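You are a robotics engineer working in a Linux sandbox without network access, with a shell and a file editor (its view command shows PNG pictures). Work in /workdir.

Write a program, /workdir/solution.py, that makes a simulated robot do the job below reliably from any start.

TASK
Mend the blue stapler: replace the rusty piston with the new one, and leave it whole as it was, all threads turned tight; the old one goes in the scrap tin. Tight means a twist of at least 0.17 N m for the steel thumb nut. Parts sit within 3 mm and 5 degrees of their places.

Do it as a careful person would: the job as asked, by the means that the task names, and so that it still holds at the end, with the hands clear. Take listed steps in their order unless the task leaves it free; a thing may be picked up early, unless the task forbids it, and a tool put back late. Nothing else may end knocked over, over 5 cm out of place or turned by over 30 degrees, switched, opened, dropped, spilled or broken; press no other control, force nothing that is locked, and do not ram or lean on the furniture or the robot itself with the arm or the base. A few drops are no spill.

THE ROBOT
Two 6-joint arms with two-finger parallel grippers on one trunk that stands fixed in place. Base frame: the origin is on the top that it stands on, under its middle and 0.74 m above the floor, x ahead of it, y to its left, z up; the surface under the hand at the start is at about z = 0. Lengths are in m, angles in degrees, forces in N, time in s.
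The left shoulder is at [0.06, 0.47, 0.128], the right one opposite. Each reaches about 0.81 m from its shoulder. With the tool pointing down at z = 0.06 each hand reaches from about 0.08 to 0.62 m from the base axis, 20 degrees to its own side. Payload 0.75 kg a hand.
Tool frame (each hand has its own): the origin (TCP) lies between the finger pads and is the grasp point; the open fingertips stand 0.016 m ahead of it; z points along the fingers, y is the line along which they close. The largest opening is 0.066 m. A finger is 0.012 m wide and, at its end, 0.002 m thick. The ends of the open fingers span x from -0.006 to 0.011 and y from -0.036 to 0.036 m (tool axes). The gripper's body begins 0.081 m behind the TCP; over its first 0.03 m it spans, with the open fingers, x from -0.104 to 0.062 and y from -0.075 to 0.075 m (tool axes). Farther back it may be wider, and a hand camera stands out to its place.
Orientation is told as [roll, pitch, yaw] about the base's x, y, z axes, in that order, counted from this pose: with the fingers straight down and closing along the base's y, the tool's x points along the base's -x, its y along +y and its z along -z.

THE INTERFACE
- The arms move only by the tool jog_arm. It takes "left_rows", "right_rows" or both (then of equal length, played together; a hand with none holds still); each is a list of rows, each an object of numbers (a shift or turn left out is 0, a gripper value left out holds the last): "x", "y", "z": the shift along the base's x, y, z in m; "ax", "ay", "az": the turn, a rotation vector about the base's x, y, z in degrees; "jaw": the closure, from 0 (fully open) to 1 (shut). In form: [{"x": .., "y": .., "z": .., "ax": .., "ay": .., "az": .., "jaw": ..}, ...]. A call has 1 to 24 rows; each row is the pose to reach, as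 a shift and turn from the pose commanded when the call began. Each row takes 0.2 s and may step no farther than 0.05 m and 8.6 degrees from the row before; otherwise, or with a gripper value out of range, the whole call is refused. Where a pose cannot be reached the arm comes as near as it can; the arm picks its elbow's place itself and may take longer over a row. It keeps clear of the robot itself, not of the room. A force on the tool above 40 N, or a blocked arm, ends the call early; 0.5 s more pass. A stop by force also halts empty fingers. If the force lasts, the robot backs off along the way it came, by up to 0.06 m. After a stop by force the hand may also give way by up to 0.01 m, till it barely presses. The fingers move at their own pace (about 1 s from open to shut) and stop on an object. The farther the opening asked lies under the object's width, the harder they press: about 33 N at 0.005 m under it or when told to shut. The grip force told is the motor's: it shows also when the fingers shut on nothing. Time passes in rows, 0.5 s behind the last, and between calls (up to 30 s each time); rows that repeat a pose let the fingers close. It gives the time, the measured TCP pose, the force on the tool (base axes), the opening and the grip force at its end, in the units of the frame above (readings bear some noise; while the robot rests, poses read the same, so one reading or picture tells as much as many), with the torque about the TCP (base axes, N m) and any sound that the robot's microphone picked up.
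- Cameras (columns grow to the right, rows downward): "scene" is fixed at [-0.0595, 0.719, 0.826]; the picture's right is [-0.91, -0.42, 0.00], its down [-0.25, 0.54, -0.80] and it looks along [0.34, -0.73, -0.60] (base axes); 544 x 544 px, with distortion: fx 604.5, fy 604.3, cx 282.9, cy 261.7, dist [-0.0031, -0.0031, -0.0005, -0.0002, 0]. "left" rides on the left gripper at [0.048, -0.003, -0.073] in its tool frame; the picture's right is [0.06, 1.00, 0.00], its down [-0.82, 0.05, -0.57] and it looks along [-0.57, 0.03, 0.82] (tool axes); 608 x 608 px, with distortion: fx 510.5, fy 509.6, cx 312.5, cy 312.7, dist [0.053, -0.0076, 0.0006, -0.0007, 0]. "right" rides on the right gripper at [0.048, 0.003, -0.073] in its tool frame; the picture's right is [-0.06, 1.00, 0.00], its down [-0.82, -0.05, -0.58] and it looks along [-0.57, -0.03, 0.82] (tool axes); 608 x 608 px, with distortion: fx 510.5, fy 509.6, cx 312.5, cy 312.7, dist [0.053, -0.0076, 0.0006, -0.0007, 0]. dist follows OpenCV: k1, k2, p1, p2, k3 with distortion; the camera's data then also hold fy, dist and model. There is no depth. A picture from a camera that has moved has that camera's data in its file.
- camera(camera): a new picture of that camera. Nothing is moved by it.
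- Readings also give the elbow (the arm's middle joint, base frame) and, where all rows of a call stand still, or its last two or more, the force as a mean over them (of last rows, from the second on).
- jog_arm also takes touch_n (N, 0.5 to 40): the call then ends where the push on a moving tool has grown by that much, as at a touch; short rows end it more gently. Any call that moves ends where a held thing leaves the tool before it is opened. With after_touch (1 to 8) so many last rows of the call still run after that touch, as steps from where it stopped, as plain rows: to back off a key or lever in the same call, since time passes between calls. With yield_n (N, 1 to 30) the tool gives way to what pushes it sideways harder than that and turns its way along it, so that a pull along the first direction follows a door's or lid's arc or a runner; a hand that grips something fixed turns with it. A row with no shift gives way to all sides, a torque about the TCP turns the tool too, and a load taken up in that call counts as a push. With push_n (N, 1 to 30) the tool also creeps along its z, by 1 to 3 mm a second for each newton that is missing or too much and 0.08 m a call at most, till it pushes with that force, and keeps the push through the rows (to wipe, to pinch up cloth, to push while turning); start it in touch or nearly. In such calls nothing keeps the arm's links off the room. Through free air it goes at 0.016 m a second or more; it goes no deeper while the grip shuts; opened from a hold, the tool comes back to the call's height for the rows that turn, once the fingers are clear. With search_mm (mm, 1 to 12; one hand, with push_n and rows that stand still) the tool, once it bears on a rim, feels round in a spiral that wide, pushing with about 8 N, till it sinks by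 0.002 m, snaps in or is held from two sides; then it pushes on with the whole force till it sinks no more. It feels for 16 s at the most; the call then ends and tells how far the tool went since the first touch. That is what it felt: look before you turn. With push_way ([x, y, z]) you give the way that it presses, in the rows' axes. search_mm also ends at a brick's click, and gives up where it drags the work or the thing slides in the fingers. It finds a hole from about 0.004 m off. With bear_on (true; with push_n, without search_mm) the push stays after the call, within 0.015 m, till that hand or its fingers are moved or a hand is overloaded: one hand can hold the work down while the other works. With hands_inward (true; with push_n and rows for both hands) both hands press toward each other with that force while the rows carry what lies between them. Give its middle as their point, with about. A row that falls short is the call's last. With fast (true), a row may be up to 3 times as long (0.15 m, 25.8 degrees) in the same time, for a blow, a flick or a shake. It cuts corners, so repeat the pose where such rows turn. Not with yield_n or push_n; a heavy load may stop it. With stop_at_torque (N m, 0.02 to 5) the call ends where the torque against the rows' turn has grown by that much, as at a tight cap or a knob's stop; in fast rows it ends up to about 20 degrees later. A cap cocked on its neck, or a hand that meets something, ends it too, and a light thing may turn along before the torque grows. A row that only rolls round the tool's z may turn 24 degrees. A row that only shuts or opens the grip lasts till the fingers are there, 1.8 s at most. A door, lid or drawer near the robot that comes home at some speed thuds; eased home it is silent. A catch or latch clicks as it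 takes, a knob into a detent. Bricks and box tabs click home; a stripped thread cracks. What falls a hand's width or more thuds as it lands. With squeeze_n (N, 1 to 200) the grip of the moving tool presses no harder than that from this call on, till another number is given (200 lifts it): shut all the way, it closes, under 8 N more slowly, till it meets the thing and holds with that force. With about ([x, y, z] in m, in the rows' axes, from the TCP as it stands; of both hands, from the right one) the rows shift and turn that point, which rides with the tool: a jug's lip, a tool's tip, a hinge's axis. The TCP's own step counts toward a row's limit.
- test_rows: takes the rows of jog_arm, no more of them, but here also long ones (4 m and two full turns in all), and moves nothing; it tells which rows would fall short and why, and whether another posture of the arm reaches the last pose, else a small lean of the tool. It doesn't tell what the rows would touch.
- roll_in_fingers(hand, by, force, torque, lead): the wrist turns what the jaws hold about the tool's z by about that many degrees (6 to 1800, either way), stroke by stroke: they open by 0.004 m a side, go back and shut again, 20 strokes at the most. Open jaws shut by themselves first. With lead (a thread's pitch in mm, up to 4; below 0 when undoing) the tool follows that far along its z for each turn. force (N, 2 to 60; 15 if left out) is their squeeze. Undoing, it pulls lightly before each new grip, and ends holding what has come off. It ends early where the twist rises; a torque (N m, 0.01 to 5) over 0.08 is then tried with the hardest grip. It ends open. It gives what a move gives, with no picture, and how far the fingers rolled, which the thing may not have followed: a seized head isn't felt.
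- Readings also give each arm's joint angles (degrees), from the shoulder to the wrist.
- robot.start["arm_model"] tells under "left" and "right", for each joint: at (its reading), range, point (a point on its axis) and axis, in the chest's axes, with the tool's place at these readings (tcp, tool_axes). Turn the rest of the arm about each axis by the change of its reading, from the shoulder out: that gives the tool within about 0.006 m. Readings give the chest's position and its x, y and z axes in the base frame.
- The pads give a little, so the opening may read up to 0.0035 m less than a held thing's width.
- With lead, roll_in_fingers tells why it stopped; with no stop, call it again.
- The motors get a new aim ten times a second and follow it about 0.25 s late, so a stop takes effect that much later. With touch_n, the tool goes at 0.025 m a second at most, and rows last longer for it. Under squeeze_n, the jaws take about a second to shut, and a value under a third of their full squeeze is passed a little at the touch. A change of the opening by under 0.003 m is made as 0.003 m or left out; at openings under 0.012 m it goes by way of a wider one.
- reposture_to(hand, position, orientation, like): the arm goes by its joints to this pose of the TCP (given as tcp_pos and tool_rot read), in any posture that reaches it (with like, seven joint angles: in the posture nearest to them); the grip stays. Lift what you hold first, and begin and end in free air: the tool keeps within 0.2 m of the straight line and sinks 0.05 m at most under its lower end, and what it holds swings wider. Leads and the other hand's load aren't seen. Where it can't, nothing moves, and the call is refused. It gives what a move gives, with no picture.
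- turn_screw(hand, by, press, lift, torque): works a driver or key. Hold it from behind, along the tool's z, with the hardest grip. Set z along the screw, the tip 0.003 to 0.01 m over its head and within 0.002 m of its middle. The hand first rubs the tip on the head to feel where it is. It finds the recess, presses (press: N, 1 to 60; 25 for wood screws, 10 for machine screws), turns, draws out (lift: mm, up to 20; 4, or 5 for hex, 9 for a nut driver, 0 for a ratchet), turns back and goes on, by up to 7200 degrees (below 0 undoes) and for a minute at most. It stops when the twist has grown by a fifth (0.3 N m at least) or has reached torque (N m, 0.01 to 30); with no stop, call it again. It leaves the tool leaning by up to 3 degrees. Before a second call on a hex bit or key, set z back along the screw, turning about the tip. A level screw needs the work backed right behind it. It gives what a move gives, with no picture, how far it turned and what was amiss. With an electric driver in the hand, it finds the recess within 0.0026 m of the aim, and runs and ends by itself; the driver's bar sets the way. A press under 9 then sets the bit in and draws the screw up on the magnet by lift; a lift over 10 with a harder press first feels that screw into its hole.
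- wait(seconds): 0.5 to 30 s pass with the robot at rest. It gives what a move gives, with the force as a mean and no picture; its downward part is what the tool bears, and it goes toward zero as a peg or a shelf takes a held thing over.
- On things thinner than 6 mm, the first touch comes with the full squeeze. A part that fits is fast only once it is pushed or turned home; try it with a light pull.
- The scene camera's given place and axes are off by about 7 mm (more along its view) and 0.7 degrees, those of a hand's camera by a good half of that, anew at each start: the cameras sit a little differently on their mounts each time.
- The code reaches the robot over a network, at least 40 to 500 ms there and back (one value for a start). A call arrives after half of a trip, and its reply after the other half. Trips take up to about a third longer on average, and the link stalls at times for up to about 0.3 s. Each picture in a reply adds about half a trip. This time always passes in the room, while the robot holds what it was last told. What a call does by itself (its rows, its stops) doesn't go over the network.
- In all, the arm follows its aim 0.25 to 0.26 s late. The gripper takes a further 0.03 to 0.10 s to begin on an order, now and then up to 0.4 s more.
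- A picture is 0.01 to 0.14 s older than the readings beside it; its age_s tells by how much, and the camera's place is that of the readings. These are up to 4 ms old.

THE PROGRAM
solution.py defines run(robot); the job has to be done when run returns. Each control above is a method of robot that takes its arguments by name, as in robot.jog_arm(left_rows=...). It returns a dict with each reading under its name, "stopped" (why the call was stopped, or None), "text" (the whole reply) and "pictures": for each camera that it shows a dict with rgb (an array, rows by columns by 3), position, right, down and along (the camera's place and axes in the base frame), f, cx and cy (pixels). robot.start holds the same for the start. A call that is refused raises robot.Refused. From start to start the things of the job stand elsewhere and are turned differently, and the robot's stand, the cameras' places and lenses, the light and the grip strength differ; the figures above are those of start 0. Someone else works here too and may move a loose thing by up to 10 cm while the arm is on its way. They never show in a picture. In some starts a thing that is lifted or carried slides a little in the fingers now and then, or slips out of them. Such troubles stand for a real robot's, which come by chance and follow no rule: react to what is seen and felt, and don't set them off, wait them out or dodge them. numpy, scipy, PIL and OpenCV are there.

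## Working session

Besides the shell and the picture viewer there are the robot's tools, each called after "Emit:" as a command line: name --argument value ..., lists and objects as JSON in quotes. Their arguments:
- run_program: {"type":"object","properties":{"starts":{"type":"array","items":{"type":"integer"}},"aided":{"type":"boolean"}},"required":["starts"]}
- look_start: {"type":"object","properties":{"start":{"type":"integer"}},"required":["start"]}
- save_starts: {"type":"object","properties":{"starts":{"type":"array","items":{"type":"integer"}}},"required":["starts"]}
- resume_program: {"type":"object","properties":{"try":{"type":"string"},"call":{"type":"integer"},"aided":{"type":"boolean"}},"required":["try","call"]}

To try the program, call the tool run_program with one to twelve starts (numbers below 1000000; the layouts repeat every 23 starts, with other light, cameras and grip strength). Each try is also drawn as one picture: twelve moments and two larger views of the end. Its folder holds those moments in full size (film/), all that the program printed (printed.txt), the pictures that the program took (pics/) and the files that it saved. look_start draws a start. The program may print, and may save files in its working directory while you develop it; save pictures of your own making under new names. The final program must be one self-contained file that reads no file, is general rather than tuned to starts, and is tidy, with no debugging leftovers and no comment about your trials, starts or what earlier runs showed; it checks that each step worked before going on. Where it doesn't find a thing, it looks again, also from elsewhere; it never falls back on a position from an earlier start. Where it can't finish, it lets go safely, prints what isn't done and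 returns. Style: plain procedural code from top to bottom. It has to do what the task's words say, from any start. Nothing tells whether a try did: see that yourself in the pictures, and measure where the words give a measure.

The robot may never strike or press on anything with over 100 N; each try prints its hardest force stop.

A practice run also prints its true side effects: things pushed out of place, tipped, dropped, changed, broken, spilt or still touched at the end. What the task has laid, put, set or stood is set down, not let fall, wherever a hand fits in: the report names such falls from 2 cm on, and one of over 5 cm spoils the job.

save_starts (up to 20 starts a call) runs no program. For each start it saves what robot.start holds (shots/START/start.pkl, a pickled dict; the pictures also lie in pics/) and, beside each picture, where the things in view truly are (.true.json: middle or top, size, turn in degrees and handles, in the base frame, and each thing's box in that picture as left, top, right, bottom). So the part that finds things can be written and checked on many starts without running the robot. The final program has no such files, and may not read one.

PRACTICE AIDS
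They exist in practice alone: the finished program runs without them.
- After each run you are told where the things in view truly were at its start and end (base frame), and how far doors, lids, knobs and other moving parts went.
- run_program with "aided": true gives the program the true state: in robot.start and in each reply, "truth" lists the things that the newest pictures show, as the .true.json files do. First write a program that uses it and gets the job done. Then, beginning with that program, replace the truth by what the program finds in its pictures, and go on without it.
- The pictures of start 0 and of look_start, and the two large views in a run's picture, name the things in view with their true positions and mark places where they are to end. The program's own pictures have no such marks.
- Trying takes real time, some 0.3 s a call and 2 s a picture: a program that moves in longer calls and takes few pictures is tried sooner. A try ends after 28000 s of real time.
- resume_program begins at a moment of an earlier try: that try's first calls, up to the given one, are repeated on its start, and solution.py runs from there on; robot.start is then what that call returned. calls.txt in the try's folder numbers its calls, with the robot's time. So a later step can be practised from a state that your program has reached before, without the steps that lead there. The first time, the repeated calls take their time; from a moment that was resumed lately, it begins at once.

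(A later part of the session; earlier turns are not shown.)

View /workdir/tmp/a.png

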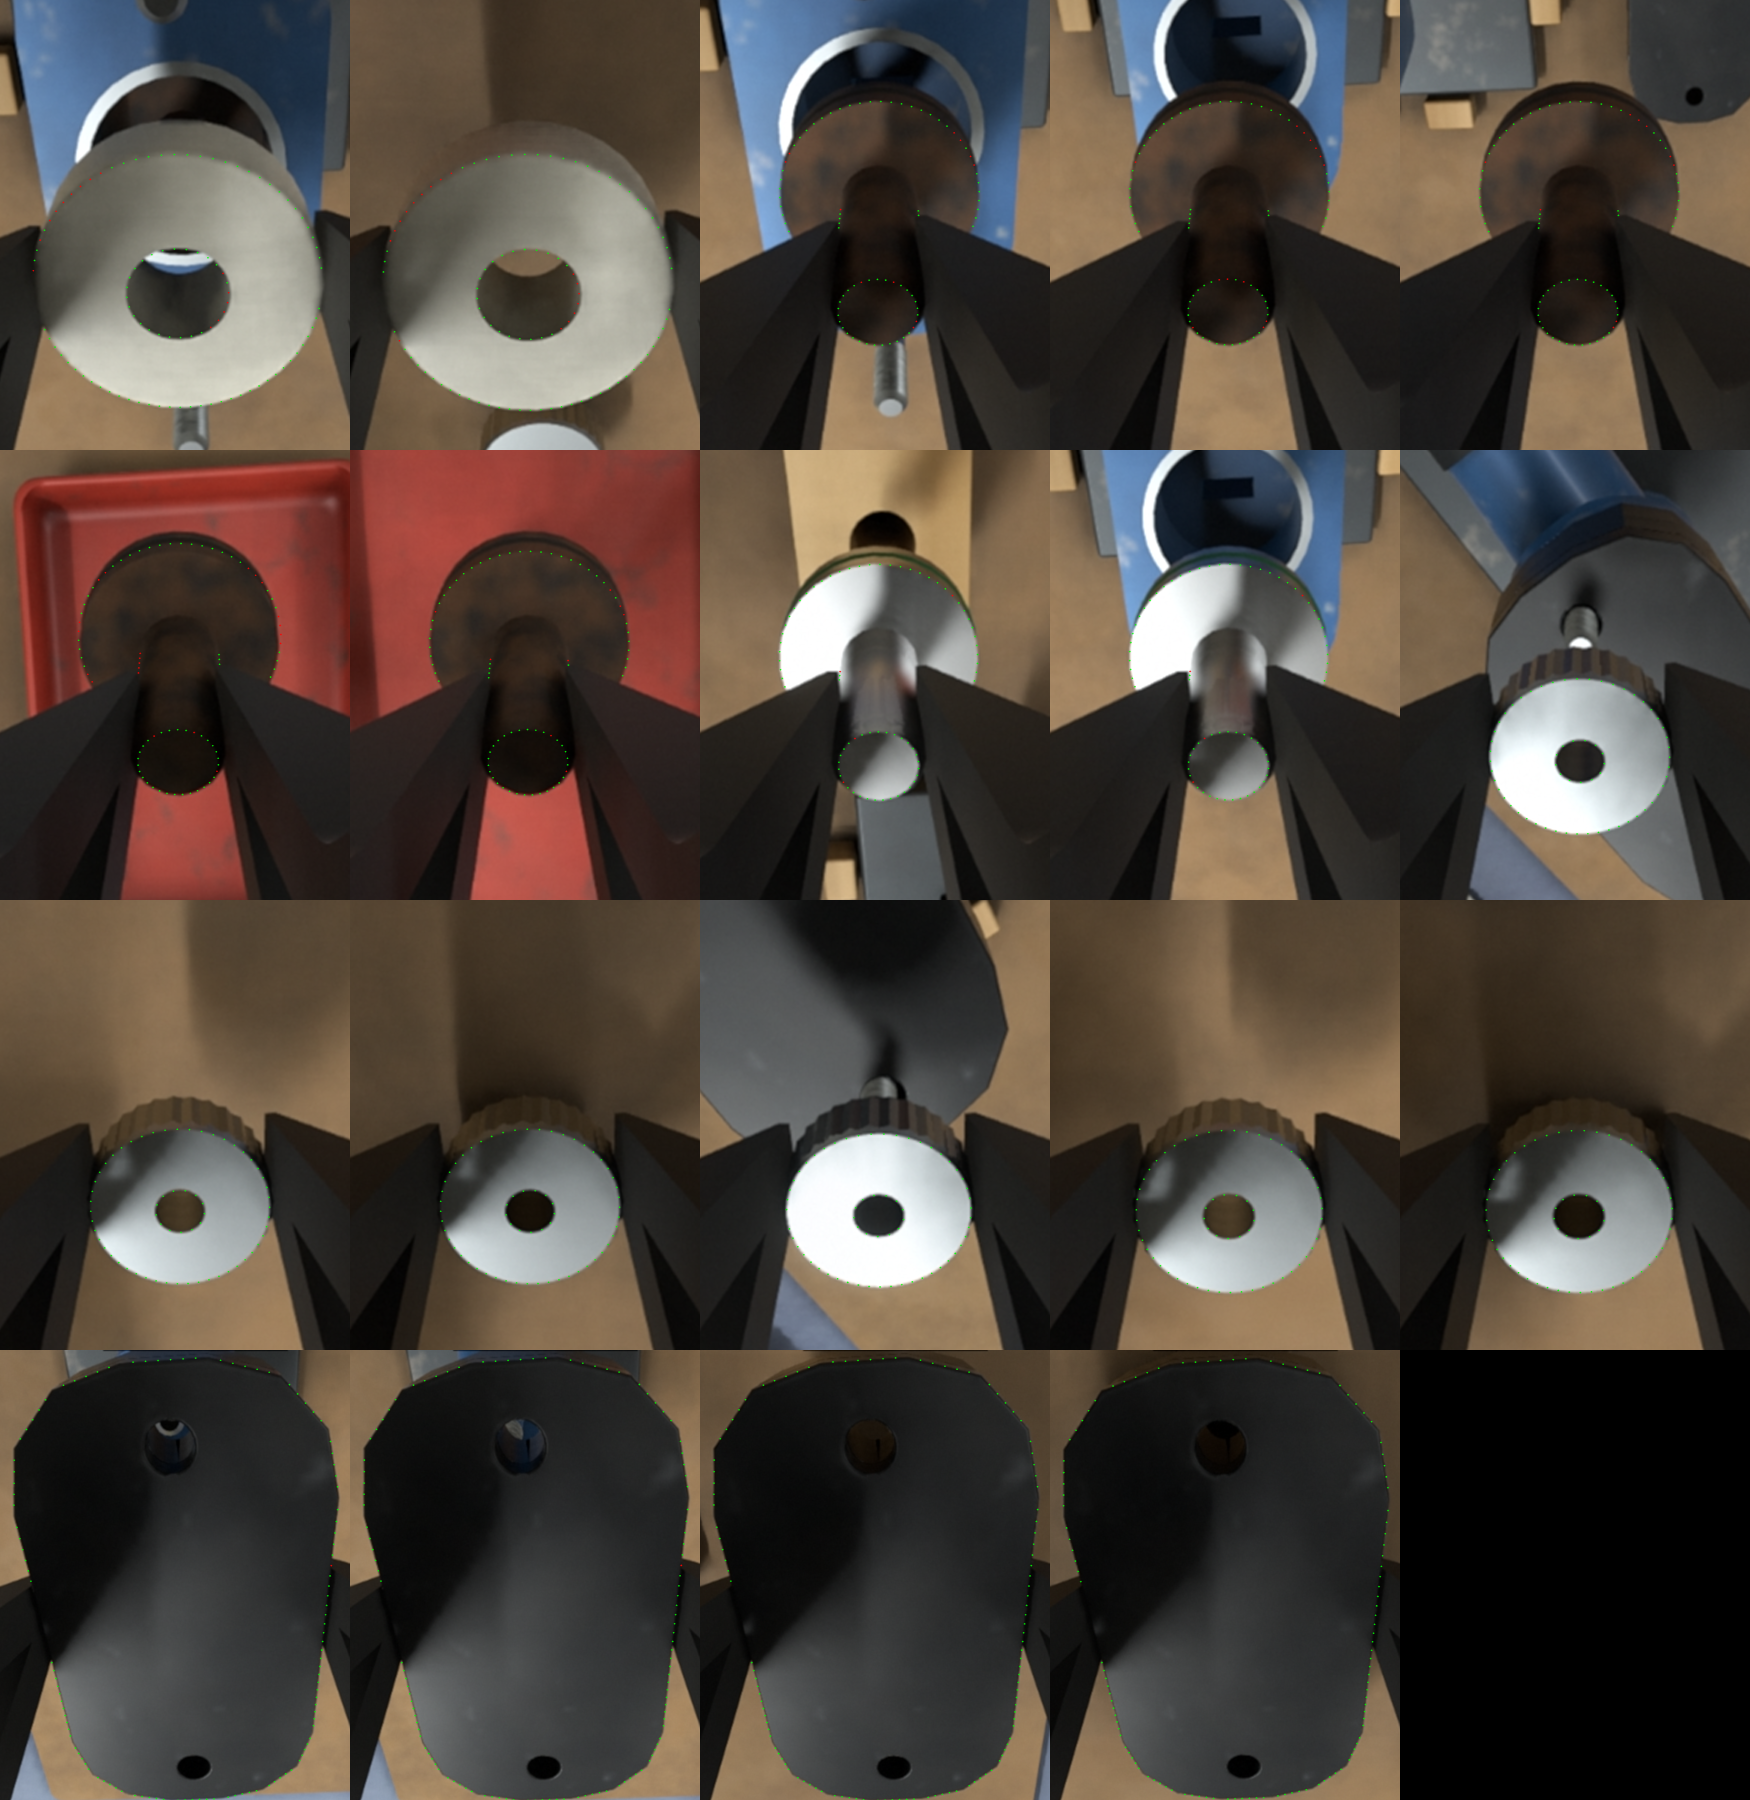

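```bash
cd /workdir; ls; ls src dev runs; wc -l src/*.py dev/*.py; cat src/10_head.py src/20_shapes.py
```

```text
__pycache__
dev
pics
runs
shots
solution.py
src
start0
tmp
tools_mont.py
dev:
__pycache__
an_err.py
an_fing.py
an_fric.py
an_steps.py
an_steps2.py
an_steps3.py
an_steps4.py
ba.py
ba2.py
build.py
common.py
core.py
fit_fing.py
fit_head.py
geo0.py
harness.py
lib0.py
ov.py
shapefit.py
t_board.py
t_cal.py
t_held.py
t_mount.py

runs:
003_start0
004_start0
004_start13
005_start1
006_start2
007_start0
008_start0
008_start13
008_start5
009_start0
010_start0
011_start0
012_start0
012_start5
012_start7
013_start0
014_start0
015_start0
015_start13
016_start13
017_start0
018_start0
019_start0
020_start0

src:
10_head.py
20_shapes.py
30_match.py
40_arm.py
45_move.py
50_see.py
   76 src/10_head.py
   97 src/20_shapes.py
  176 src/30_match.py
   99 src/40_arm.py
  149 src/45_move.py
   91 src/50_see.py
   31 dev/an_err.py
   20 dev/an_fing.py
   21 dev/an_fric.py
   13 dev/an_steps.py
   13 dev/an_steps2.py
   14 dev/an_steps3.py
    9 dev/an_steps4.py
   33 dev/ba.py
  108 dev/ba2.py
    5 dev/build.py
   16 dev/common.py
   23 dev/core.py
   44 dev/fit_fing.py
   28 dev/fit_head.py
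   36 dev/geo0.py
   35 dev/harness.py
   81 dev/lib0.py
   15 dev/ov.py
   36 dev/shapefit.py
    6 dev/t_board.py
   19 dev/t_cal.py
   22 dev/t_held.py
   18 dev/t_mount.py
 1334 total
"""Mend the blue stapler: change its piston and put it together again, with the right arm.

Lengths are in mm and angles in degrees, except where the robot is spoken to.
The hand camera is matched against the edges of the known things. That tells where they
are, and it calibrates the arm's joints and the camera's mount as the work goes on.
"""
import cv2
import numpy as np
from scipy.spatial import ConvexHull
from scipy.spatial.transform import Rotation

S = {}  # all that is known in this run
UP = np.array([0.0, 0.0, 1.0])


class Unfinished(Exception):
    """A step that could not be done."""


# ---------------------------------------------------------------- poses

def turn(vector):
    return cv2.Rodrigues(np.radians(np.asarray(vector, float)))[0]


def turn_of(matrix):
    return Rotation.from_matrix(matrix[:3, :3]).as_rotvec(degrees=True)


def pose(place=(0, 0, 0), axes=np.eye(3)):
    matrix = np.eye(4)
    matrix[:3, :3], matrix[:3, 3] = axes, place
    return matrix


def small(six):
    return pose(six[:3], turn(six[3:]))


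def flat(x, y, yaw, z=0.0):
    return pose((x, y, z), turn((0, 0, yaw)))


def inverse(matrix):
    return pose(-matrix[:3, :3].T @ matrix[:3, 3], matrix[:3, :3].T)


def apply(matrix, points):
    return np.asarray(points, float) @ matrix[:3, :3].T + matrix[:3, 3]


def shifted(matrix, shift):
    return pose(matrix[:3, 3] + shift, matrix[:3, :3])


def unit(vectors):
    return vectors / (np.linalg.norm(vectors, axis=-1, keepdims=True) + 1e-12)


def heading(matrix):
    return np.degrees(np.arctan2(matrix[1, 0], matrix[0, 0]))


def tilt(matrix):
    return np.degrees(np.arccos(np.clip(matrix[2, 2], -1, 1)))


def wrapped(angle, period=360.0):
    return (angle + period / 2) % period - period / 2


def tool_axes(yaw, lean=0.0, roll=0.0):
    """Fingers down and closing across the heading yaw, with the wrist leaning back by lean."""
    return turn((0, 0, yaw)) @ turn((0, -lean, 0)) @ turn((roll, 0, 0)) @ np.diag([-1.0, 1.0, -1.0])


# ---------------------------------------------------------------- shapes of the things

def line(a, b, step):
    """Samples along an edge: place, direction and spacing of each."""
    a, b = np.array(a, float), np.array(b, float)
    length = np.linalg.norm(b - a)
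    count = max(int(length / step), 2)
    share = (np.arange(count)[:, None] + 1) / (count + 1)
    return np.c_[a + share * (b - a), np.tile((b - a) / length, (count, 1)), np.full(count, length / count)]


def outline(corners, z, step):
    return np.vstack([line((*a, z), (*b, z), step) for a, b in zip(corners, np.roll(corners, -1, 0))])


def rim(radius, z, middle=(0, 0), step=1.5):
    count = max(int(2 * np.pi * radius / step), 12)
    angle = np.arange(count) * 2 * np.pi / count
    c, s, one = np.cos(angle), np.sin(angle), np.ones(count)
    return np.c_[middle[0] + radius * c, middle[1] + radius * s, z * one, -s, c, 0 * one,
                 2 * np.pi * radius / count * one]


def oblong(x0, x1, y0, y1):
    return np.array([(x0, y0), (x1, y0), (x1, y1), (x0, y1)], float)


def rounded(half_x, half_y, radius):
    angle = np.radians(np.linspace(0, 90, 7))
    quarter = np.c_[half_x + radius * (np.cos(angle) - 1), half_y + radius * (np.sin(angle) - 1)]
    return np.vstack([quarter, quarter[::-1] * (-1, 1), -quarter, quarter[::-1] * (1, -1)])


def hull(points):
    """A convex solid: its planes and its corners."""
    found = ConvexHull(points)
    return np.unique(found.equations.round(6), axis=0), np.asarray(points, float)[found.vertices]


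def prism(corners, z0, z1):
    return hull([(x, y, z) for x, y in corners for z in (z0, z1)])


def drum(radius, z0, z1, middle=(0, 0)):
    return prism(rim(radius, 0, middle, radius / 2.6)[:, :2], z0, z1)


def shape(edges=(), solids=(), rods=()):
    """Edges to match, solids that hide things, and upright rods (x, y, radius, z0, z1) seen by their flanks."""
    return {"edges": np.vstack([np.zeros((0, 7)), *edges]), "solids": list(solids), "rods": list(rods)}


BOARD_TOP, BLOCK_TOP, HEAD_TOP, COVER_TOP, STUD_TOP = 12.0, 62.0, 157.0, 181.0, 193.0
STUDS = [(0.0, 34.1), (0.0, -34.1)]
HOLES = [(40.0, -259.0), (40.0, -331.0)]
QUARTER = [(26.0, 25.0), (23.3, 35.0), (16.0, 42.3), (6.0, 45.0)]
HALF = QUARTER + [(-x, y) for x, y in QUARTER[::-1]]
OVAL = np.array(HALF + [(-x, -y) for x, y in HALF])
STOPS = ([oblong(x - 5.7, x + 5.7, y - 9.7, y + 9.7) for x in (-62.5, 62.5) for y in (18.5, -128.5)]
         + [oblong(x - 9.7, x + 9.7, y - 5.7, y + 5.7) for x in (-18.6, 18.6) for y in (62.5, -172.5)])
BOARD_PLAN, BLOCK_PLAN, PLATE_PLAN = oblong(-170, 130, -390, 290), oblong(20, 60, -351, -239), oblong(-54.2, 54.2, -165, 55)

# The board and the stapler have their origin on the table, under the bore; y runs from the handle to the nose.
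BOARD = shape(
    [outline(BOARD_PLAN, BOARD_TOP, 10), outline(BLOCK_PLAN, BLOCK_TOP, 3), rim(7.4, BLOCK_TOP, HOLES[1], 3)]
    + [outline(stop, 23.8, 3) for stop in STOPS],
    [prism(BLOCK_PLAN, BOARD_TOP, BLOCK_TOP)])
STAPLER = shape(
    [outline(PLATE_PLAN, 20.7, 6), outline(rounded(25.15, 45.2, 22.3), HEAD_TOP, 2)]
    + [rim(2, STUD_TOP, stud) for stud in STUDS] + [rim(16.25, HEAD_TOP), rim(18.6, HEAD_TOP)],
    [prism(OVAL, 135, HEAD_TOP), drum(26, 65, 135), prism(oblong(-20, 20, -165, 0), 88, 132),
     prism(oblong(-13, 13, -185, 10), 21, 60), prism(oblong(-11, 11, -160, -130), 60, 90),
     prism(oblong(-8, 8, -195, -165), 102, 118), prism(oblong(-28, 28, -120, -45), 21, 50)]
    + [drum(2.7, HEAD_TOP, STUD_TOP, stud) for stud in STUDS],
    [(*stud, *part) for stud in STUDS for part in ((2.73, 160, 175), (2.9, 180, 190))])
COVER = shape([outline(OVAL, 24, 2)], [prism(OVAL * 1.03, -1, 24)])
VALVE = shape([rim(18.85, 19.05), rim(6.7, 19.05)], [drum(19.3, 6, 19)])
NUT = shape([rim(11.9, 14.1), rim(3.25, 14.1)], [drum(12.3, 4, 14)])
PISTON = shape([rim(15.55, 53.2), rim(5, 84.1, step=1)], [drum(15.5, 42, 53), drum(5.9, 53, 83.5)], [(0, 0, 5.93, 56, 82)])
TIN = shape([outline(rounded(49.5, 69.5, 7), 25, 4)])


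def finger_shape(side):
    """One finger of the shut hand, in the tool's frame."""
    mirror = np.array([1, side, 1])
    back, front = np.array([-1.6, 0, 16.3]), np.array([8.0, 0.1, 16.5])
    edges = [line(a * mirror, b * mirror, 2) for a, b in
             ((back, front), (back, np.array([-23.9, 6.3, -45])), (np.array([8.6, 2.4, 15]), np.array([16.4, 20.6, -25])))]
    body = np.array([(-2.2, -0.4, 16.8), (8.5, -0.4, 16.8), (-2.2, 2.5, 16.8), (9, 2.8, 16.8),
                     (-14, -0.4, -60), (30, -0.4, -60), (-14, 16, -60), (32, 16, -60)])
    slide = np.array([(x, y, z) for x in (-14, 18) for y in (3, 70) for z in (-70, -38)])
    return shape(edges), shape(solids=[hull(body * mirror), hull(slide * mirror)])


FINGER_EDGES, FINGER_BODIES = zip(finger_shape(-1), finger_shape(1))
```

```bash
cd /workdir; cat src/30_match.py src/40_arm.py
```

```text
# ---------------------------------------------------------------- matching shapes to a picture

def camera_pose(picture):
    axes = Rotation.from_matrix(np.array([picture["right"], picture["down"], picture["along"]]).T).as_matrix()
    return pose(1000 * np.array(picture["position"]), axes)


def pixels(picture, points):
    """Where points given in the camera's frame show in its picture."""
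    x, y = np.moveaxis(points[..., :2] / np.maximum(points[..., 2:], 1.0), -1, 0)
    k1, k2, p1, p2, k3 = picture.get("dist", np.zeros(5))
    r2 = np.minimum(x * x + y * y, 2.0)
    bulge = 1 + r2 * (k1 + r2 * (k2 + r2 * k3))
    u = x * bulge + 2 * p1 * x * y + p2 * (r2 + 2 * x * x)
    v = y * bulge + 2 * p2 * x * y + p1 * (r2 + 2 * y * y)
    return np.stack([picture["cx"] + picture["f"] * u, picture["cy"] + picture.get("fy", picture["f"]) * v], -1)


def inside(picture, spots, margin=5):
    height, width = picture["rgb"].shape[:2]
    return ((spots > margin) & (spots < np.array([width, height]) - 1 - margin)).all(-1)


def read_at(image, spots):
    grid = spots.reshape(-1, 2).astype(np.float32)
    count = len(grid)
    grid = np.resize(grid, (count // 1024 + 1, 1024, 2))
    values = cv2.remap(image, grid, None, cv2.INTER_LINEAR, borderMode=cv2.BORDER_REPLICATE)
    return values.reshape(-1, *image.shape[2:])[:count].reshape(spots.shape[:-1] + image.shape[2:])


def hidden(points, things):
    """Which points the things hide from the camera; all in the camera's frame."""
    covered = np.zeros(len(points), bool)
    for form, place in things:
        back = inverse(place)
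        local, eye = apply(back, points), back[:3, 3]
        for planes, _ in form["solids"]:
            at_point = local @ planes[:, :3].T + planes[:, 3] + 0.4
            rise = planes[:, :3] @ eye + planes[:, 3] + 0.4 - at_point
            cut = -at_point / np.where(np.abs(rise) < 1e-9, 1e-9, rise)
            enters = np.where(rise <= -1e-9, cut, 0).max(1).clip(0)
            leaves = np.where(rise > -1e-9, cut, 1).min(1).clip(max=1)
            covered |= enters < leaves
    return covered


def edges_seen(form, place):
    """A shape's edges together with the flanks of its rods as the camera sees them."""
    edges, eye = [form["edges"]], inverse(place)[:3, 3]
    for x, y, radius, z0, z1 in form["rods"]:
        away = np.hypot(eye[0] - x, eye[1] - y)
        if away > 1.5 * radius:
            for side in (-1, 1):
                angle = np.arctan2(eye[1] - y, eye[0] - x) + side * np.arccos(radius / away)
                foot = (x + radius * np.cos(angle), y + radius * np.sin(angle))
                edges.append(line((*foot, z0), (*foot, z1), 1.5))
    return np.vstack(edges)


def samples(picture, forms, places, blockers):
    """The edge samples in view: whose they are, their own place, pixel, normal and weight."""
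    edges = [edges_seen(form, place) for form, place in zip(forms, places)]
    owner = np.concatenate([np.full(len(e), i) for i, e in enumerate(edges)])
    points = np.vstack([apply(place, e[:, :3]) for e, place in zip(edges, places)])
    along = np.vstack([e[:, 3:6] @ place[:3, :3].T for e, place in zip(edges, places)])
    edges = np.vstack(edges)
    spots = pixels(picture, points)
    along = (pixels(picture, points + 0.1 * along) - spots) * 10 * edges[:, 6:]
    keep = (points[:, 2] > 20) & inside(picture, spots)
    keep[keep] = ~hidden(points[keep], list(zip(forms, places)) + blockers)
    normal = unit(along[keep])[:, ::-1] * (-1, 1)
    weight = np.minimum(np.linalg.norm(along[keep], axis=1) / 8, 1)
    return owner[keep], edges[keep, :3], spots[keep], normal, weight


def edge_maps(picture):
    """For each of eight directions, how far each pixel is from an edge of that direction."""
    if "maps" not in picture:
        soft = cv2.GaussianBlur(np.sqrt(picture["rgb"].astype(np.float32) + 12) * 22, (0, 0), 1.3)
        gx, gy = cv2.Sobel(soft, cv2.CV_32F, 1, 0), cv2.Sobel(soft, cv2.CV_32F, 0, 1)
        found = cv2.Canny(gx.astype(np.int16), gy.astype(np.int16), 11, 22, L2gradient=True) > 0
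        angle = np.degrees(np.arctan2(2 * (gx * gy).sum(2), (gx * gx - gy * gy).sum(2))) / 2
        picture["maps"] = np.array([
            cv2.distanceTransform(np.uint8(~(found & (np.abs(wrapped(angle - 22.5 * k, 180)) < 19))), cv2.DIST_L2, 3)
            for k in range(8)])
    return picture["maps"]


def closeness(picture, spots, normal, width):
    """From 0 to 1: how near each spot is to an edge that runs its way."""
    maps = edge_maps(picture)
    way = np.round(np.degrees(np.arctan2(normal[..., 1], normal[..., 0])) / 22.5).astype(int) % 8
    column = np.round(spots[..., 0]).astype(int).clip(0, maps.shape[2] - 1)
    row = np.round(spots[..., 1]).astype(int).clip(0, maps.shape[1] - 1)
    near = 1 / (1 + (maps[way, row, column] / width) ** 2)
    return np.where(inside(picture, spots, 0), near, 0.25)


def rough_step(picture, spots, normal, weight, slope):
    """Search, in units of the uncertainty, for the step that lays most samples on edges."""
    some = slice(None, None, len(spots) // 220 + 1)
    spots, normal, weight, slope = spots[some], normal[some], weight[some], slope[some]
    _, size, ways = np.linalg.svd(slope.reshape(-1, slope.shape[2]), full_matrices=False)
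    size = size / np.sqrt(len(spots))
    ways, size = ways[size > 0.5], size[size > 0.5]
    if not len(size) or size[0] < 1.3:
        return np.zeros(slope.shape[2])
    moves = (slope @ ways.T).reshape(-1, len(size)).T
    random = np.random.default_rng(0)
    tries = random.normal(size=(int(np.clip(150 * size[0], 600, 5000)), len(size))) * 1.3
    tries[0] = 0
    width = np.clip(size[0] / 4, 2, 8)
    for _ in range(7):
        near = closeness(picture, spots + (tries @ moves).reshape(len(tries), -1, 2), normal, width)
        score = near @ weight / weight.sum() - 0.004 * (tries ** 2).sum(1)
        best = tries[np.argsort(-score)[:40]]
        scatter = random.normal(size=(15 * len(best), len(size))) * np.minimum(0.7 * width / size, 0.6)
        tries = np.vstack([best, np.repeat(best, 15, 0) + scatter])
        width = max(0.7 * width, 1.5)
    return best[0] @ ways


def edge_offsets(picture, spots, normal, reach):
    """How far along its normal each sample is from the picture's edge, and whether there is one."""
    if "soft" not in picture:
        picture["soft"] = cv2.GaussianBlur(picture["rgb"].astype(np.float32), (0, 0), 0.8)
    steps = np.arange(-reach - 1, reach + 1.1, 0.5)
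    along = normal[:, ::-1] * (-1, 1)
    across = spots[:, None] + steps[:, None] * normal[:, None]
    colours = sum(read_at(picture["soft"], across + k * along[:, None]) for k in (-2, 0, 2)) / 3
    rise = np.linalg.norm(colours[:, 2:] - colours[:, :-2], axis=2)
    before, at, after, steps = rise[:, :-2], rise[:, 1:-1], rise[:, 2:], steps[2:-2]
    peak = (at >= before) & (at >= after) & (at > 1.5 + 0.012 * colours[:, 2:-2].mean(2))
    merit = peak * np.sqrt(at) * np.exp(-(steps / reach) ** 2)
    pick = np.arange(len(spots)), merit.argmax(1)
    bend = np.minimum(before[pick] - 2 * at[pick] + after[pick], -1e-6)
    return steps[pick[1]] + 0.25 * (before[pick] - after[pick]) / bend, peak[pick]


def match(picture, forms, places_at, mean, spread, blockers=(), rough=True, noise=1.5):
    """Adjust numbers (mean, with the covariance spread) till the shapes at places_at(numbers) fit the picture.

    Gives the numbers, their new covariance, and for each shape the share of its edges that fit and their amount.
    """
    values, vectors = np.linalg.eigh(spread)
    root = vectors * np.sqrt(values.clip(1e-12))
    step, certainty = np.zeros(len(mean)), np.eye(len(mean))
    for reach in ([0, 0] if rough else []) + [4, 3, 2.5, 2, 2]:
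        places = places_at(mean + root @ step)
        owner, points, spots, normal, weight = samples(picture, forms, places, list(blockers))
        if len(spots) < 8:
            return mean, spread, np.zeros(len(forms)), np.zeros(len(forms))
        slope = np.zeros((len(spots), 2, len(mean)))
        for k in range(len(mean)):
            nudged = np.array(places_at(mean + root @ step + 1e-3 * root[:, k]))[owner]
            moved = np.einsum("nij,nj->ni", nudged[:, :3, :3], points) + nudged[:, :3, 3]
            slope[:, :, k] = (pixels(picture, moved) - spots) / 1e-3
        if reach == 0:
            scale = 0.3 if step.any() else 1.0
            step = step + scale * rough_step(picture, spots, normal, weight, scale * slope)
            continue
        offset, found = edge_offsets(picture, spots, normal, reach)
        slope = np.einsum("ni,nik->nk", normal, slope)
        change = np.zeros(len(mean))
        for _ in range(4):
            miss = offset - slope @ change
            trust = found * weight / (1 + (miss / (0.4 * reach)) ** 2) / noise ** 2
            certainty = np.eye(len(mean)) + slope.T @ (slope * trust[:, None])
            change = np.linalg.solve(certainty, slope.T @ (trust * offset) - step)
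        step = step + change
    amount = np.bincount(owner, weight, len(forms))
    fitting = np.bincount(owner, weight * (found & (np.abs(miss) < 1.2)), len(forms))
    return mean + root @ step, root @ np.linalg.solve(certainty, root.T), fitting / (amount + 1e-9), amount


# ---------------------------------------------------------------- the arm's geometry

JOINTS = [0, 1, 3, 4, 5, 6]
# The calibration: joint zeros, camera mount, what those two miss nearby, the board,
# the play of stapler and cover, and how far each nut stands above the cover.
ZEROS, MOUNT, NEARBY, PLACE, PLAY, LID, RISE = (
    slice(a, b) for a, b in ((0, 6), (6, 12), (12, 18), (18, 21), (21, 24), (24, 27), (27, 29)))
DOUBT = np.array([1.2, 0.7, 0.7, 2.2, 1.0, 2.5, 3, 3, 7, 0.5, 0.5, 0.5, 0.7, 0.7, 0.7, 0.15, 0.15, 0.15,
                  12, 12, 1.2, 0.3, 0.3, 0.15, 0.2, 0.2, 0.3, 0.05, 0.05])


def learn_arm(start):
    model = start["arm_model"]["right"]
    chest = pose(1000 * np.array(start["chest position"]), np.array(start["chest axes"]).T)
    S["rest"] = np.array(model["at"])[JOINTS]
    S["limits"] = np.array(model["range"])[JOINTS]
    S["pivots"] = apply(chest, 1000 * np.array(model["point"])[JOINTS])
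    S["axes"] = unit(np.array(model["axis"])[JOINTS] @ chest[:3, :3].T)
    axes = Rotation.from_matrix(chest[:3, :3] @ np.array(model["tool_axes"]).T).as_matrix()
    S["tool"] = pose(apply(chest, 1000 * np.array(model["tcp"])), axes)
    S["mount"] = inverse(S["tool"]) @ camera_pose(start["pictures"]["right"])
    S["x"], S["spread"] = np.zeros(len(DOUBT)), np.diag(DOUBT ** 2)
    S["q"] = S["aim"] = S["rest"].copy()
    S["seen from"] = S["tool"]
    S["width"] = 1000 * start["right_width"]


def chain(q):
    """The tool's pose at these joint angles, with each joint's pivot and axis."""
    link, pivots, axes = np.eye(4), [], []
    for pivot, axis, angle in zip(S["pivots"], S["axes"], q - S["rest"]):
        pivots.append(apply(link, pivot))
        axes.append(link[:3, :3] @ axis)
        about = turn(axis * angle)
        link = link @ pose(pivot - about @ pivot, about)
    return link @ S["tool"], np.array(pivots), np.array(axes)


def angles_for(goal, q):
    """The joint angles near q that bring the tool to a pose, and by how much they miss it."""
    change = np.zeros(6)
    for _ in range(40):
        q = q + change
        tool, pivots, axes = chain(q)
        error = np.r_[goal[:3, 3] - tool[:3, 3], 3 * turn_of(goal @ inverse(tool))]
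        if np.linalg.norm(error) < 0.002:
            break
        slope = np.c_[np.radians(np.cross(axes, tool[:3, 3] - pivots)), 3 * axes].T
        change = np.linalg.solve(slope.T @ slope + 0.002 * np.eye(6), slope.T @ error)
        change *= min(1, 20 / np.abs(change).max())
    return q, np.linalg.norm(error)


def hand(x=None, q=None):
    """Where the tool truly is."""
    x = S["x"] if x is None else x
    tool = chain((S["q"] if q is None else q) + x[ZEROS])[0]
    return pose(tool[:3, 3] + x[NEARBY][:3], turn(x[NEARBY][3:]) @ tool[:3, :3])


def readings_for(goal, q=None):
    """The joint readings at which the tool truly has this pose, and by how much they miss it."""
    x = S["x"]
    goal = pose(goal[:3, 3] - x[NEARBY][:3], turn(-x[NEARBY][3:]) @ goal[:3, :3])
    q, miss = angles_for(goal, (S["q"] if q is None else q) + x[ZEROS])
    return q - x[ZEROS], miss


def lens(x=None):
    """The hand camera's true pose in the tool's frame."""
    return S["mount"] @ small((S["x"] if x is None else x)[MOUNT])


def board(x=None):
    return flat(*(S["x"] if x is None else x)[PLACE])


def stapler(x=None):
    return board(x) @ flat(*(S["x"] if x is None else x)[PLAY])


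def cover_seat(x=None):
    return stapler(x) @ flat(*(S["x"] if x is None else x)[LID], HEAD_TOP)


def nut_seat(k, x=None):
    return stapler(x) @ flat(*STUDS[k], 0, COVER_TOP + (S["x"] if x is None else x)[RISE][k])


def loosen(part, doubt):
    """Allow for a change in a part of the calibration."""
    S["spread"][part, part] += np.diag(np.square(doubt))


def fingers(x=None):
    """The poses of the two fingers in the camera's frame."""
    return [inverse(lens(x)) @ pose((0, side * S["width"] / 2, 0)) for side in (-1, 1)]
```

```bash
cd /workdir; cat src/45_move.py src/50_see.py
```

```text
# ---------------------------------------------------------------- moving

# A joint comes to rest short of its aim by what it gives under the load and by its friction.
GIVE = np.array([0.05, -1.3, 0.0, -0.08, -0.3, 0.05])
DRAG = np.array([0.13, 0.95, 0.3, 0.1, 0.15, 0.17])
READY = np.array([55.0, 15.0, 70.0, 0.0, 95.0, 0.0])  # a posture with the hand over the board
ROW = ("x", "y", "z", "ax", "ay", "az")
TIP = 16.5  # from the grasp point to the fingertips


def note(reply):
    """Take in the readings of a reply."""
    axes = Rotation.from_euler("xyz", reply["right_tool_rot"], degrees=True).as_matrix() @ tool_axes(0)
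    read = pose(1000 * np.array(reply["right_tcp_pos"]), axes)
    S["q"] = angles_for(read, np.array(reply["right_joint angles"])[JOINTS])[0]
    S["width"], S["force"] = 1000 * reply["right_width"], np.array(reply["right_force"])
    return reply


def commanded():
    return chain(S["aim"])[0]


def restate():
    """Tell the robot its aim outright, where it is not sure that both have the same one."""
    if S["unsure"]:
        aim = commanded()
        angles = Rotation.from_matrix(aim[:3, :3] @ tool_axes(0)).as_euler("xyz", degrees=True)
        note(S["robot"].reposture_to(hand="right", position=(aim[:3, 3] / 1000).tolist(), orientation=angles.tolist(),
                                     like=np.insert(S["q"], 2, 0).tolist()))
        S["unsure"] = False


def between(start, end, step=30.0, angle=7.0):
    """Evenly spaced poses on the straight way to end."""
    shift, about = end[:3, 3] - start[:3, 3], turn_of(end @ inverse(start))
    count = int(max(np.linalg.norm(shift) / step, np.linalg.norm(about) / angle)) + 1
    return [pose(start[:3, 3] + shift * k / count, turn(about * k / count) @ start[:3, :3]) for k in range(1, count + 1)]


def jog(poses, opening=None, **options):
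    """One call through poses as the motors read them, with the jaws at an opening."""
    start = commanded()
    steps = [np.r_[(p[:3, 3] - start[:3, 3]) / 1000, turn_of(p @ inverse(start))] for p in poses]
    rows = [dict(zip(ROW, step.tolist())) for step in steps]
    if opening is not None:
        rows = [dict(row, jaw=float(np.clip(1 - opening / 66, 0, 1))) for row in rows]
    reply = note(S["robot"].jog_arm(right_rows=rows, **options))
    if reply["stopped"] or "push_n" in options:
        S["aim"], S["unsure"] = S["q"].copy(), True
    else:
        for p in poses:
            S["aim"] = angles_for(p, S["aim"])[0]
    return reply


def play(poses, opening=None, **options):
    """Go through poses in as many rows and calls as it takes, unless something stops the arm."""
    poses = [p for a, b in zip([commanded()] + poses, poses) for p in between(a, b, 45, 8)]
    for first in range(0, len(poses), 24):
        reply = jog(poses[first:first + 24], opening, **options)
        if reply["stopped"]:
            break
    return reply


def jaws(opening, **options):
    return jog([commanded()], opening, **options)


def pause(seconds=0.5):
    return note(S["robot"].wait(seconds=seconds))


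def allowed(q):
    return ((q > S["limits"][:, 0] + 1) & (q < S["limits"][:, 1] - 1)).all()


def angles_along(goal):
    """The joint readings for a goal and the way that each joint turns last when going straight there."""
    q, way = S["q"], np.zeros(6)
    for place in between(hand(), goal):
        before, (q, miss) = q, readings_for(place, q)
        way = np.clip(way + (q - before) / 0.3, -1, 1)
    if miss > 1 or not allowed(q):
        raise Unfinished("a place is out of reach")
    return q, way


def move(goal, opening=None, step=30.0, **options):
    """Go straight to a true pose."""
    q, way = angles_along(goal)
    end = chain(q + S["give"] + way * DRAG)[0]
    return play(between(commanded(), end, step) + [end], opening, **options)


def settle(goal, across=0.7, high=1.5, point=(0, 0, 16), rounds=14):
    """Work against the joints' friction till a point of the tool is where a goal puts it."""
    restate()
    for _ in range(rounds):
        error, twist = apply(goal, point) - apply(hand(), point), turn_of(goal @ inverse(hand()))
        S["trace"].append('%.1f/%.1f/%.1f'%(np.hypot(*error[:2]),error[2],np.linalg.norm(twist)))
        if np.hypot(*error[:2]) < across and abs(error[2]) < high and np.linalg.norm(twist) < 1.3:
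            return True
        tool, pivots, axes = chain(S["q"])
        slope = np.c_[np.radians(np.cross(axes, apply(tool, point) - pivots)), axes].T
        weight = np.array([1, 1, 0.5 / high, 0.7, 0.7, 0.7])
        cost = np.array([0.1, 0.1 if abs(error[2]) > high else 30, 0.4, 0.2, 0.1, 0.1])
        slope = slope * weight[:, None]
        need = np.linalg.solve(slope.T @ slope + np.diag(cost ** 2), slope.T @ (weight * np.r_[error, twist]))
        way, wanted = np.clip(need / 0.08, -1, 1), S["q"] + need
        play(2 * [chain(wanted + S["give"] + way * DRAG)[0]])
        S["give"] = S["give"] + np.clip(wanted - S["q"], -0.5, 0.5) * np.array([0.3, 0.8, 0.25, 0.3, 0.25, 0.3])
    return False


def roll(by, rise=0.0, **options):
    """Turn the tool about its own axis, while the hand rises a little."""
    start, count = commanded(), int(abs(by) / 23) + 1
    steps = np.outer(np.arange(1, count + 1) / count, np.r_[0, 0, rise / 1000, start[:3, 2] * by])
    reply = note(S["robot"].jog_arm(right_rows=[dict(zip(ROW, step.tolist())) for step in steps], **options))
    if reply["stopped"]:
        S["aim"], S["unsure"] = S["q"].copy(), True
    else:
        end = shifted(start @ flat(0, 0, by), rise * UP)
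        S["aim"] = angles_for(end, S["aim"] + by * np.eye(6)[5])[0]
    return reply


def toward(place):
    """The heading from the shoulder to a place."""
    way = np.array(place) - S["pivots"][1]
    return np.degrees(np.arctan2(way[1], way[0]))


def tipped(place, axes):
    """The tool's pose with its fingertips at a place."""
    return pose(np.array(place) - TIP * axes[:, 2], axes)


def least_lean(place, yaw, room=20.0):
    """How far the wrist must lean back for the fingertips to reach a place, and some room above it, with ease."""
    for lean in np.arange(0, 40, 0.5):
        q, miss = readings_for(tipped(place + room * UP, tool_axes(yaw, lean)), READY)
        if miss < 0.1 and q[2] > 28 and allowed(q):
            return lean
    raise Unfinished("a place is out of reach")


# ---------------------------------------------------------------- seeing

def plan_view(picture, camera, z, xs, ys):
    """The picture laid onto the plane at height z: colours and whether they are in view; rows run along x."""
    points = np.stack(np.broadcast_arrays(xs[:, None], ys[None, :], z), -1)
    local = apply(inverse(camera), points)
    spots = pixels(picture, local)
    return read_at(picture["rgb"].astype(np.float32), spots), inside(picture, spots, 1) & (local[..., 2] > 20)


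def within(points, corners, margin=0.0):
    return ((points >= corners.min(0) - margin) & (points <= corners.max(0) + margin)).all(-1)


def find_board(picture, camera):
    """Place and heading of the brown board with the dark stapler on it, or None."""
    step, half = 6.0, 76
    xs, ys = np.arange(-400, 1100, step), np.arange(-950, 950, step)
    colours, seen = plan_view(picture, camera, BOARD_TOP, xs, ys)
    warmth = (colours[..., 0] - colours[..., 2]) / (colours.sum(-1) + 30)
    brown = np.float32(np.clip((warmth - 0.04) / 0.1, -1, 1) * seen)
    grid = np.stack(np.meshgrid(*2 * [step * np.arange(-half, half + 1)], indexing="ij"), -1)
    best = (0.3, None)
    for yaw in np.arange(-180, 180, 2.0):
        local = grid @ turn((0, 0, yaw))[:2, :2]
        pattern = 2.0 * within(local, BOARD_PLAN) - within(local, BOARD_PLAN, 40) - 3.0 * within(local, PLATE_PLAN)
        score = cv2.matchTemplate(brown, np.float32(pattern / np.abs(pattern).sum()), cv2.TM_CCORR)
        row, column = np.unravel_index(score.argmax(), score.shape)
        if score.max() > best[0]:
            best = (score.max(), np.array([xs[row + half], ys[column + half], yaw]))
    if best[1] is None:
        return None
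    return match(picture, [BOARD, STAPLER], lambda n: 2 * [inverse(camera @ small(n[3:])) @ flat(*n[:3])],
                 np.r_[best[1], np.zeros(6)], np.diag(np.array([9, 9, 1.5, 4, 4, 6, 0.4, 0.4, 0.4]) ** 2))[0][:3]


def snapshot():
    """A picture of the hand camera with the arm at rest. What was known of the nearby error fades with the way gone."""
    pause()
    picture = S["robot"].camera(camera="right")["pictures"]["right"]
    drift()
    return picture


def drift():
    way = inverse(S["seen from"]) @ chain(S["q"])[0]
    kept = np.ones(len(DOUBT))
    kept[NEARBY] = np.exp(-np.linalg.norm(way[:3, 3]) / 150 - np.linalg.norm(turn_of(way)) / 40 - 0.02)
    S["x"], S["seen from"] = S["x"] * kept, chain(S["q"])[0]
    S["spread"] = S["spread"] * np.outer(kept, kept) + np.diag((1 - kept ** 2) * DOUBT ** 2)


def eye(x=None):
    """What takes places in the base frame to the hand camera's frame."""
    return inverse(hand(x) @ lens(x))


def fixtures(x=None):
    """The things whose places belong to the calibration, as shapes with their poses."""
    found = [(BOARD, board(x)), (STAPLER, stapler(x))]
    if S["cover on"]:
        found.append((COVER, cover_seat(x)))
    if S.get("valve on"):
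        found.append((VALVE, stapler(x) @ flat(0, 0, 0, 150)))
    return found + [(NUT, nut_seat(k, x)) for k in S["nuts on"]]


def screens():
    """The fingers as they hide things from the hand camera."""
    return list(zip(FINGER_BODIES, fingers())) + [(form, inverse(lens()) @ place) for form, place in S.get("held", [])]


def fit_fingers(picture):
    S["x"], S["spread"], share, _ = match(picture, FINGER_EDGES, fingers, S["x"], S["spread"])
    return share.min() > 0.5


def fit_fixtures(picture):
    """Improve the calibration by a picture; tells whether it fitted."""
    def places_at(x):
        view = eye(x)
        return [view @ place for _, place in fixtures(x)]

    x, spread, share, amount = match(picture, [form for form, _ in fixtures()], places_at, S["x"], S["spread"], screens())
    S["fit"] = share, amount
    if amount.sum() < 20 or share @ amount / amount.sum() < 0.5:
        return False
    S["x"], S["spread"] = x, spread
    return True
```

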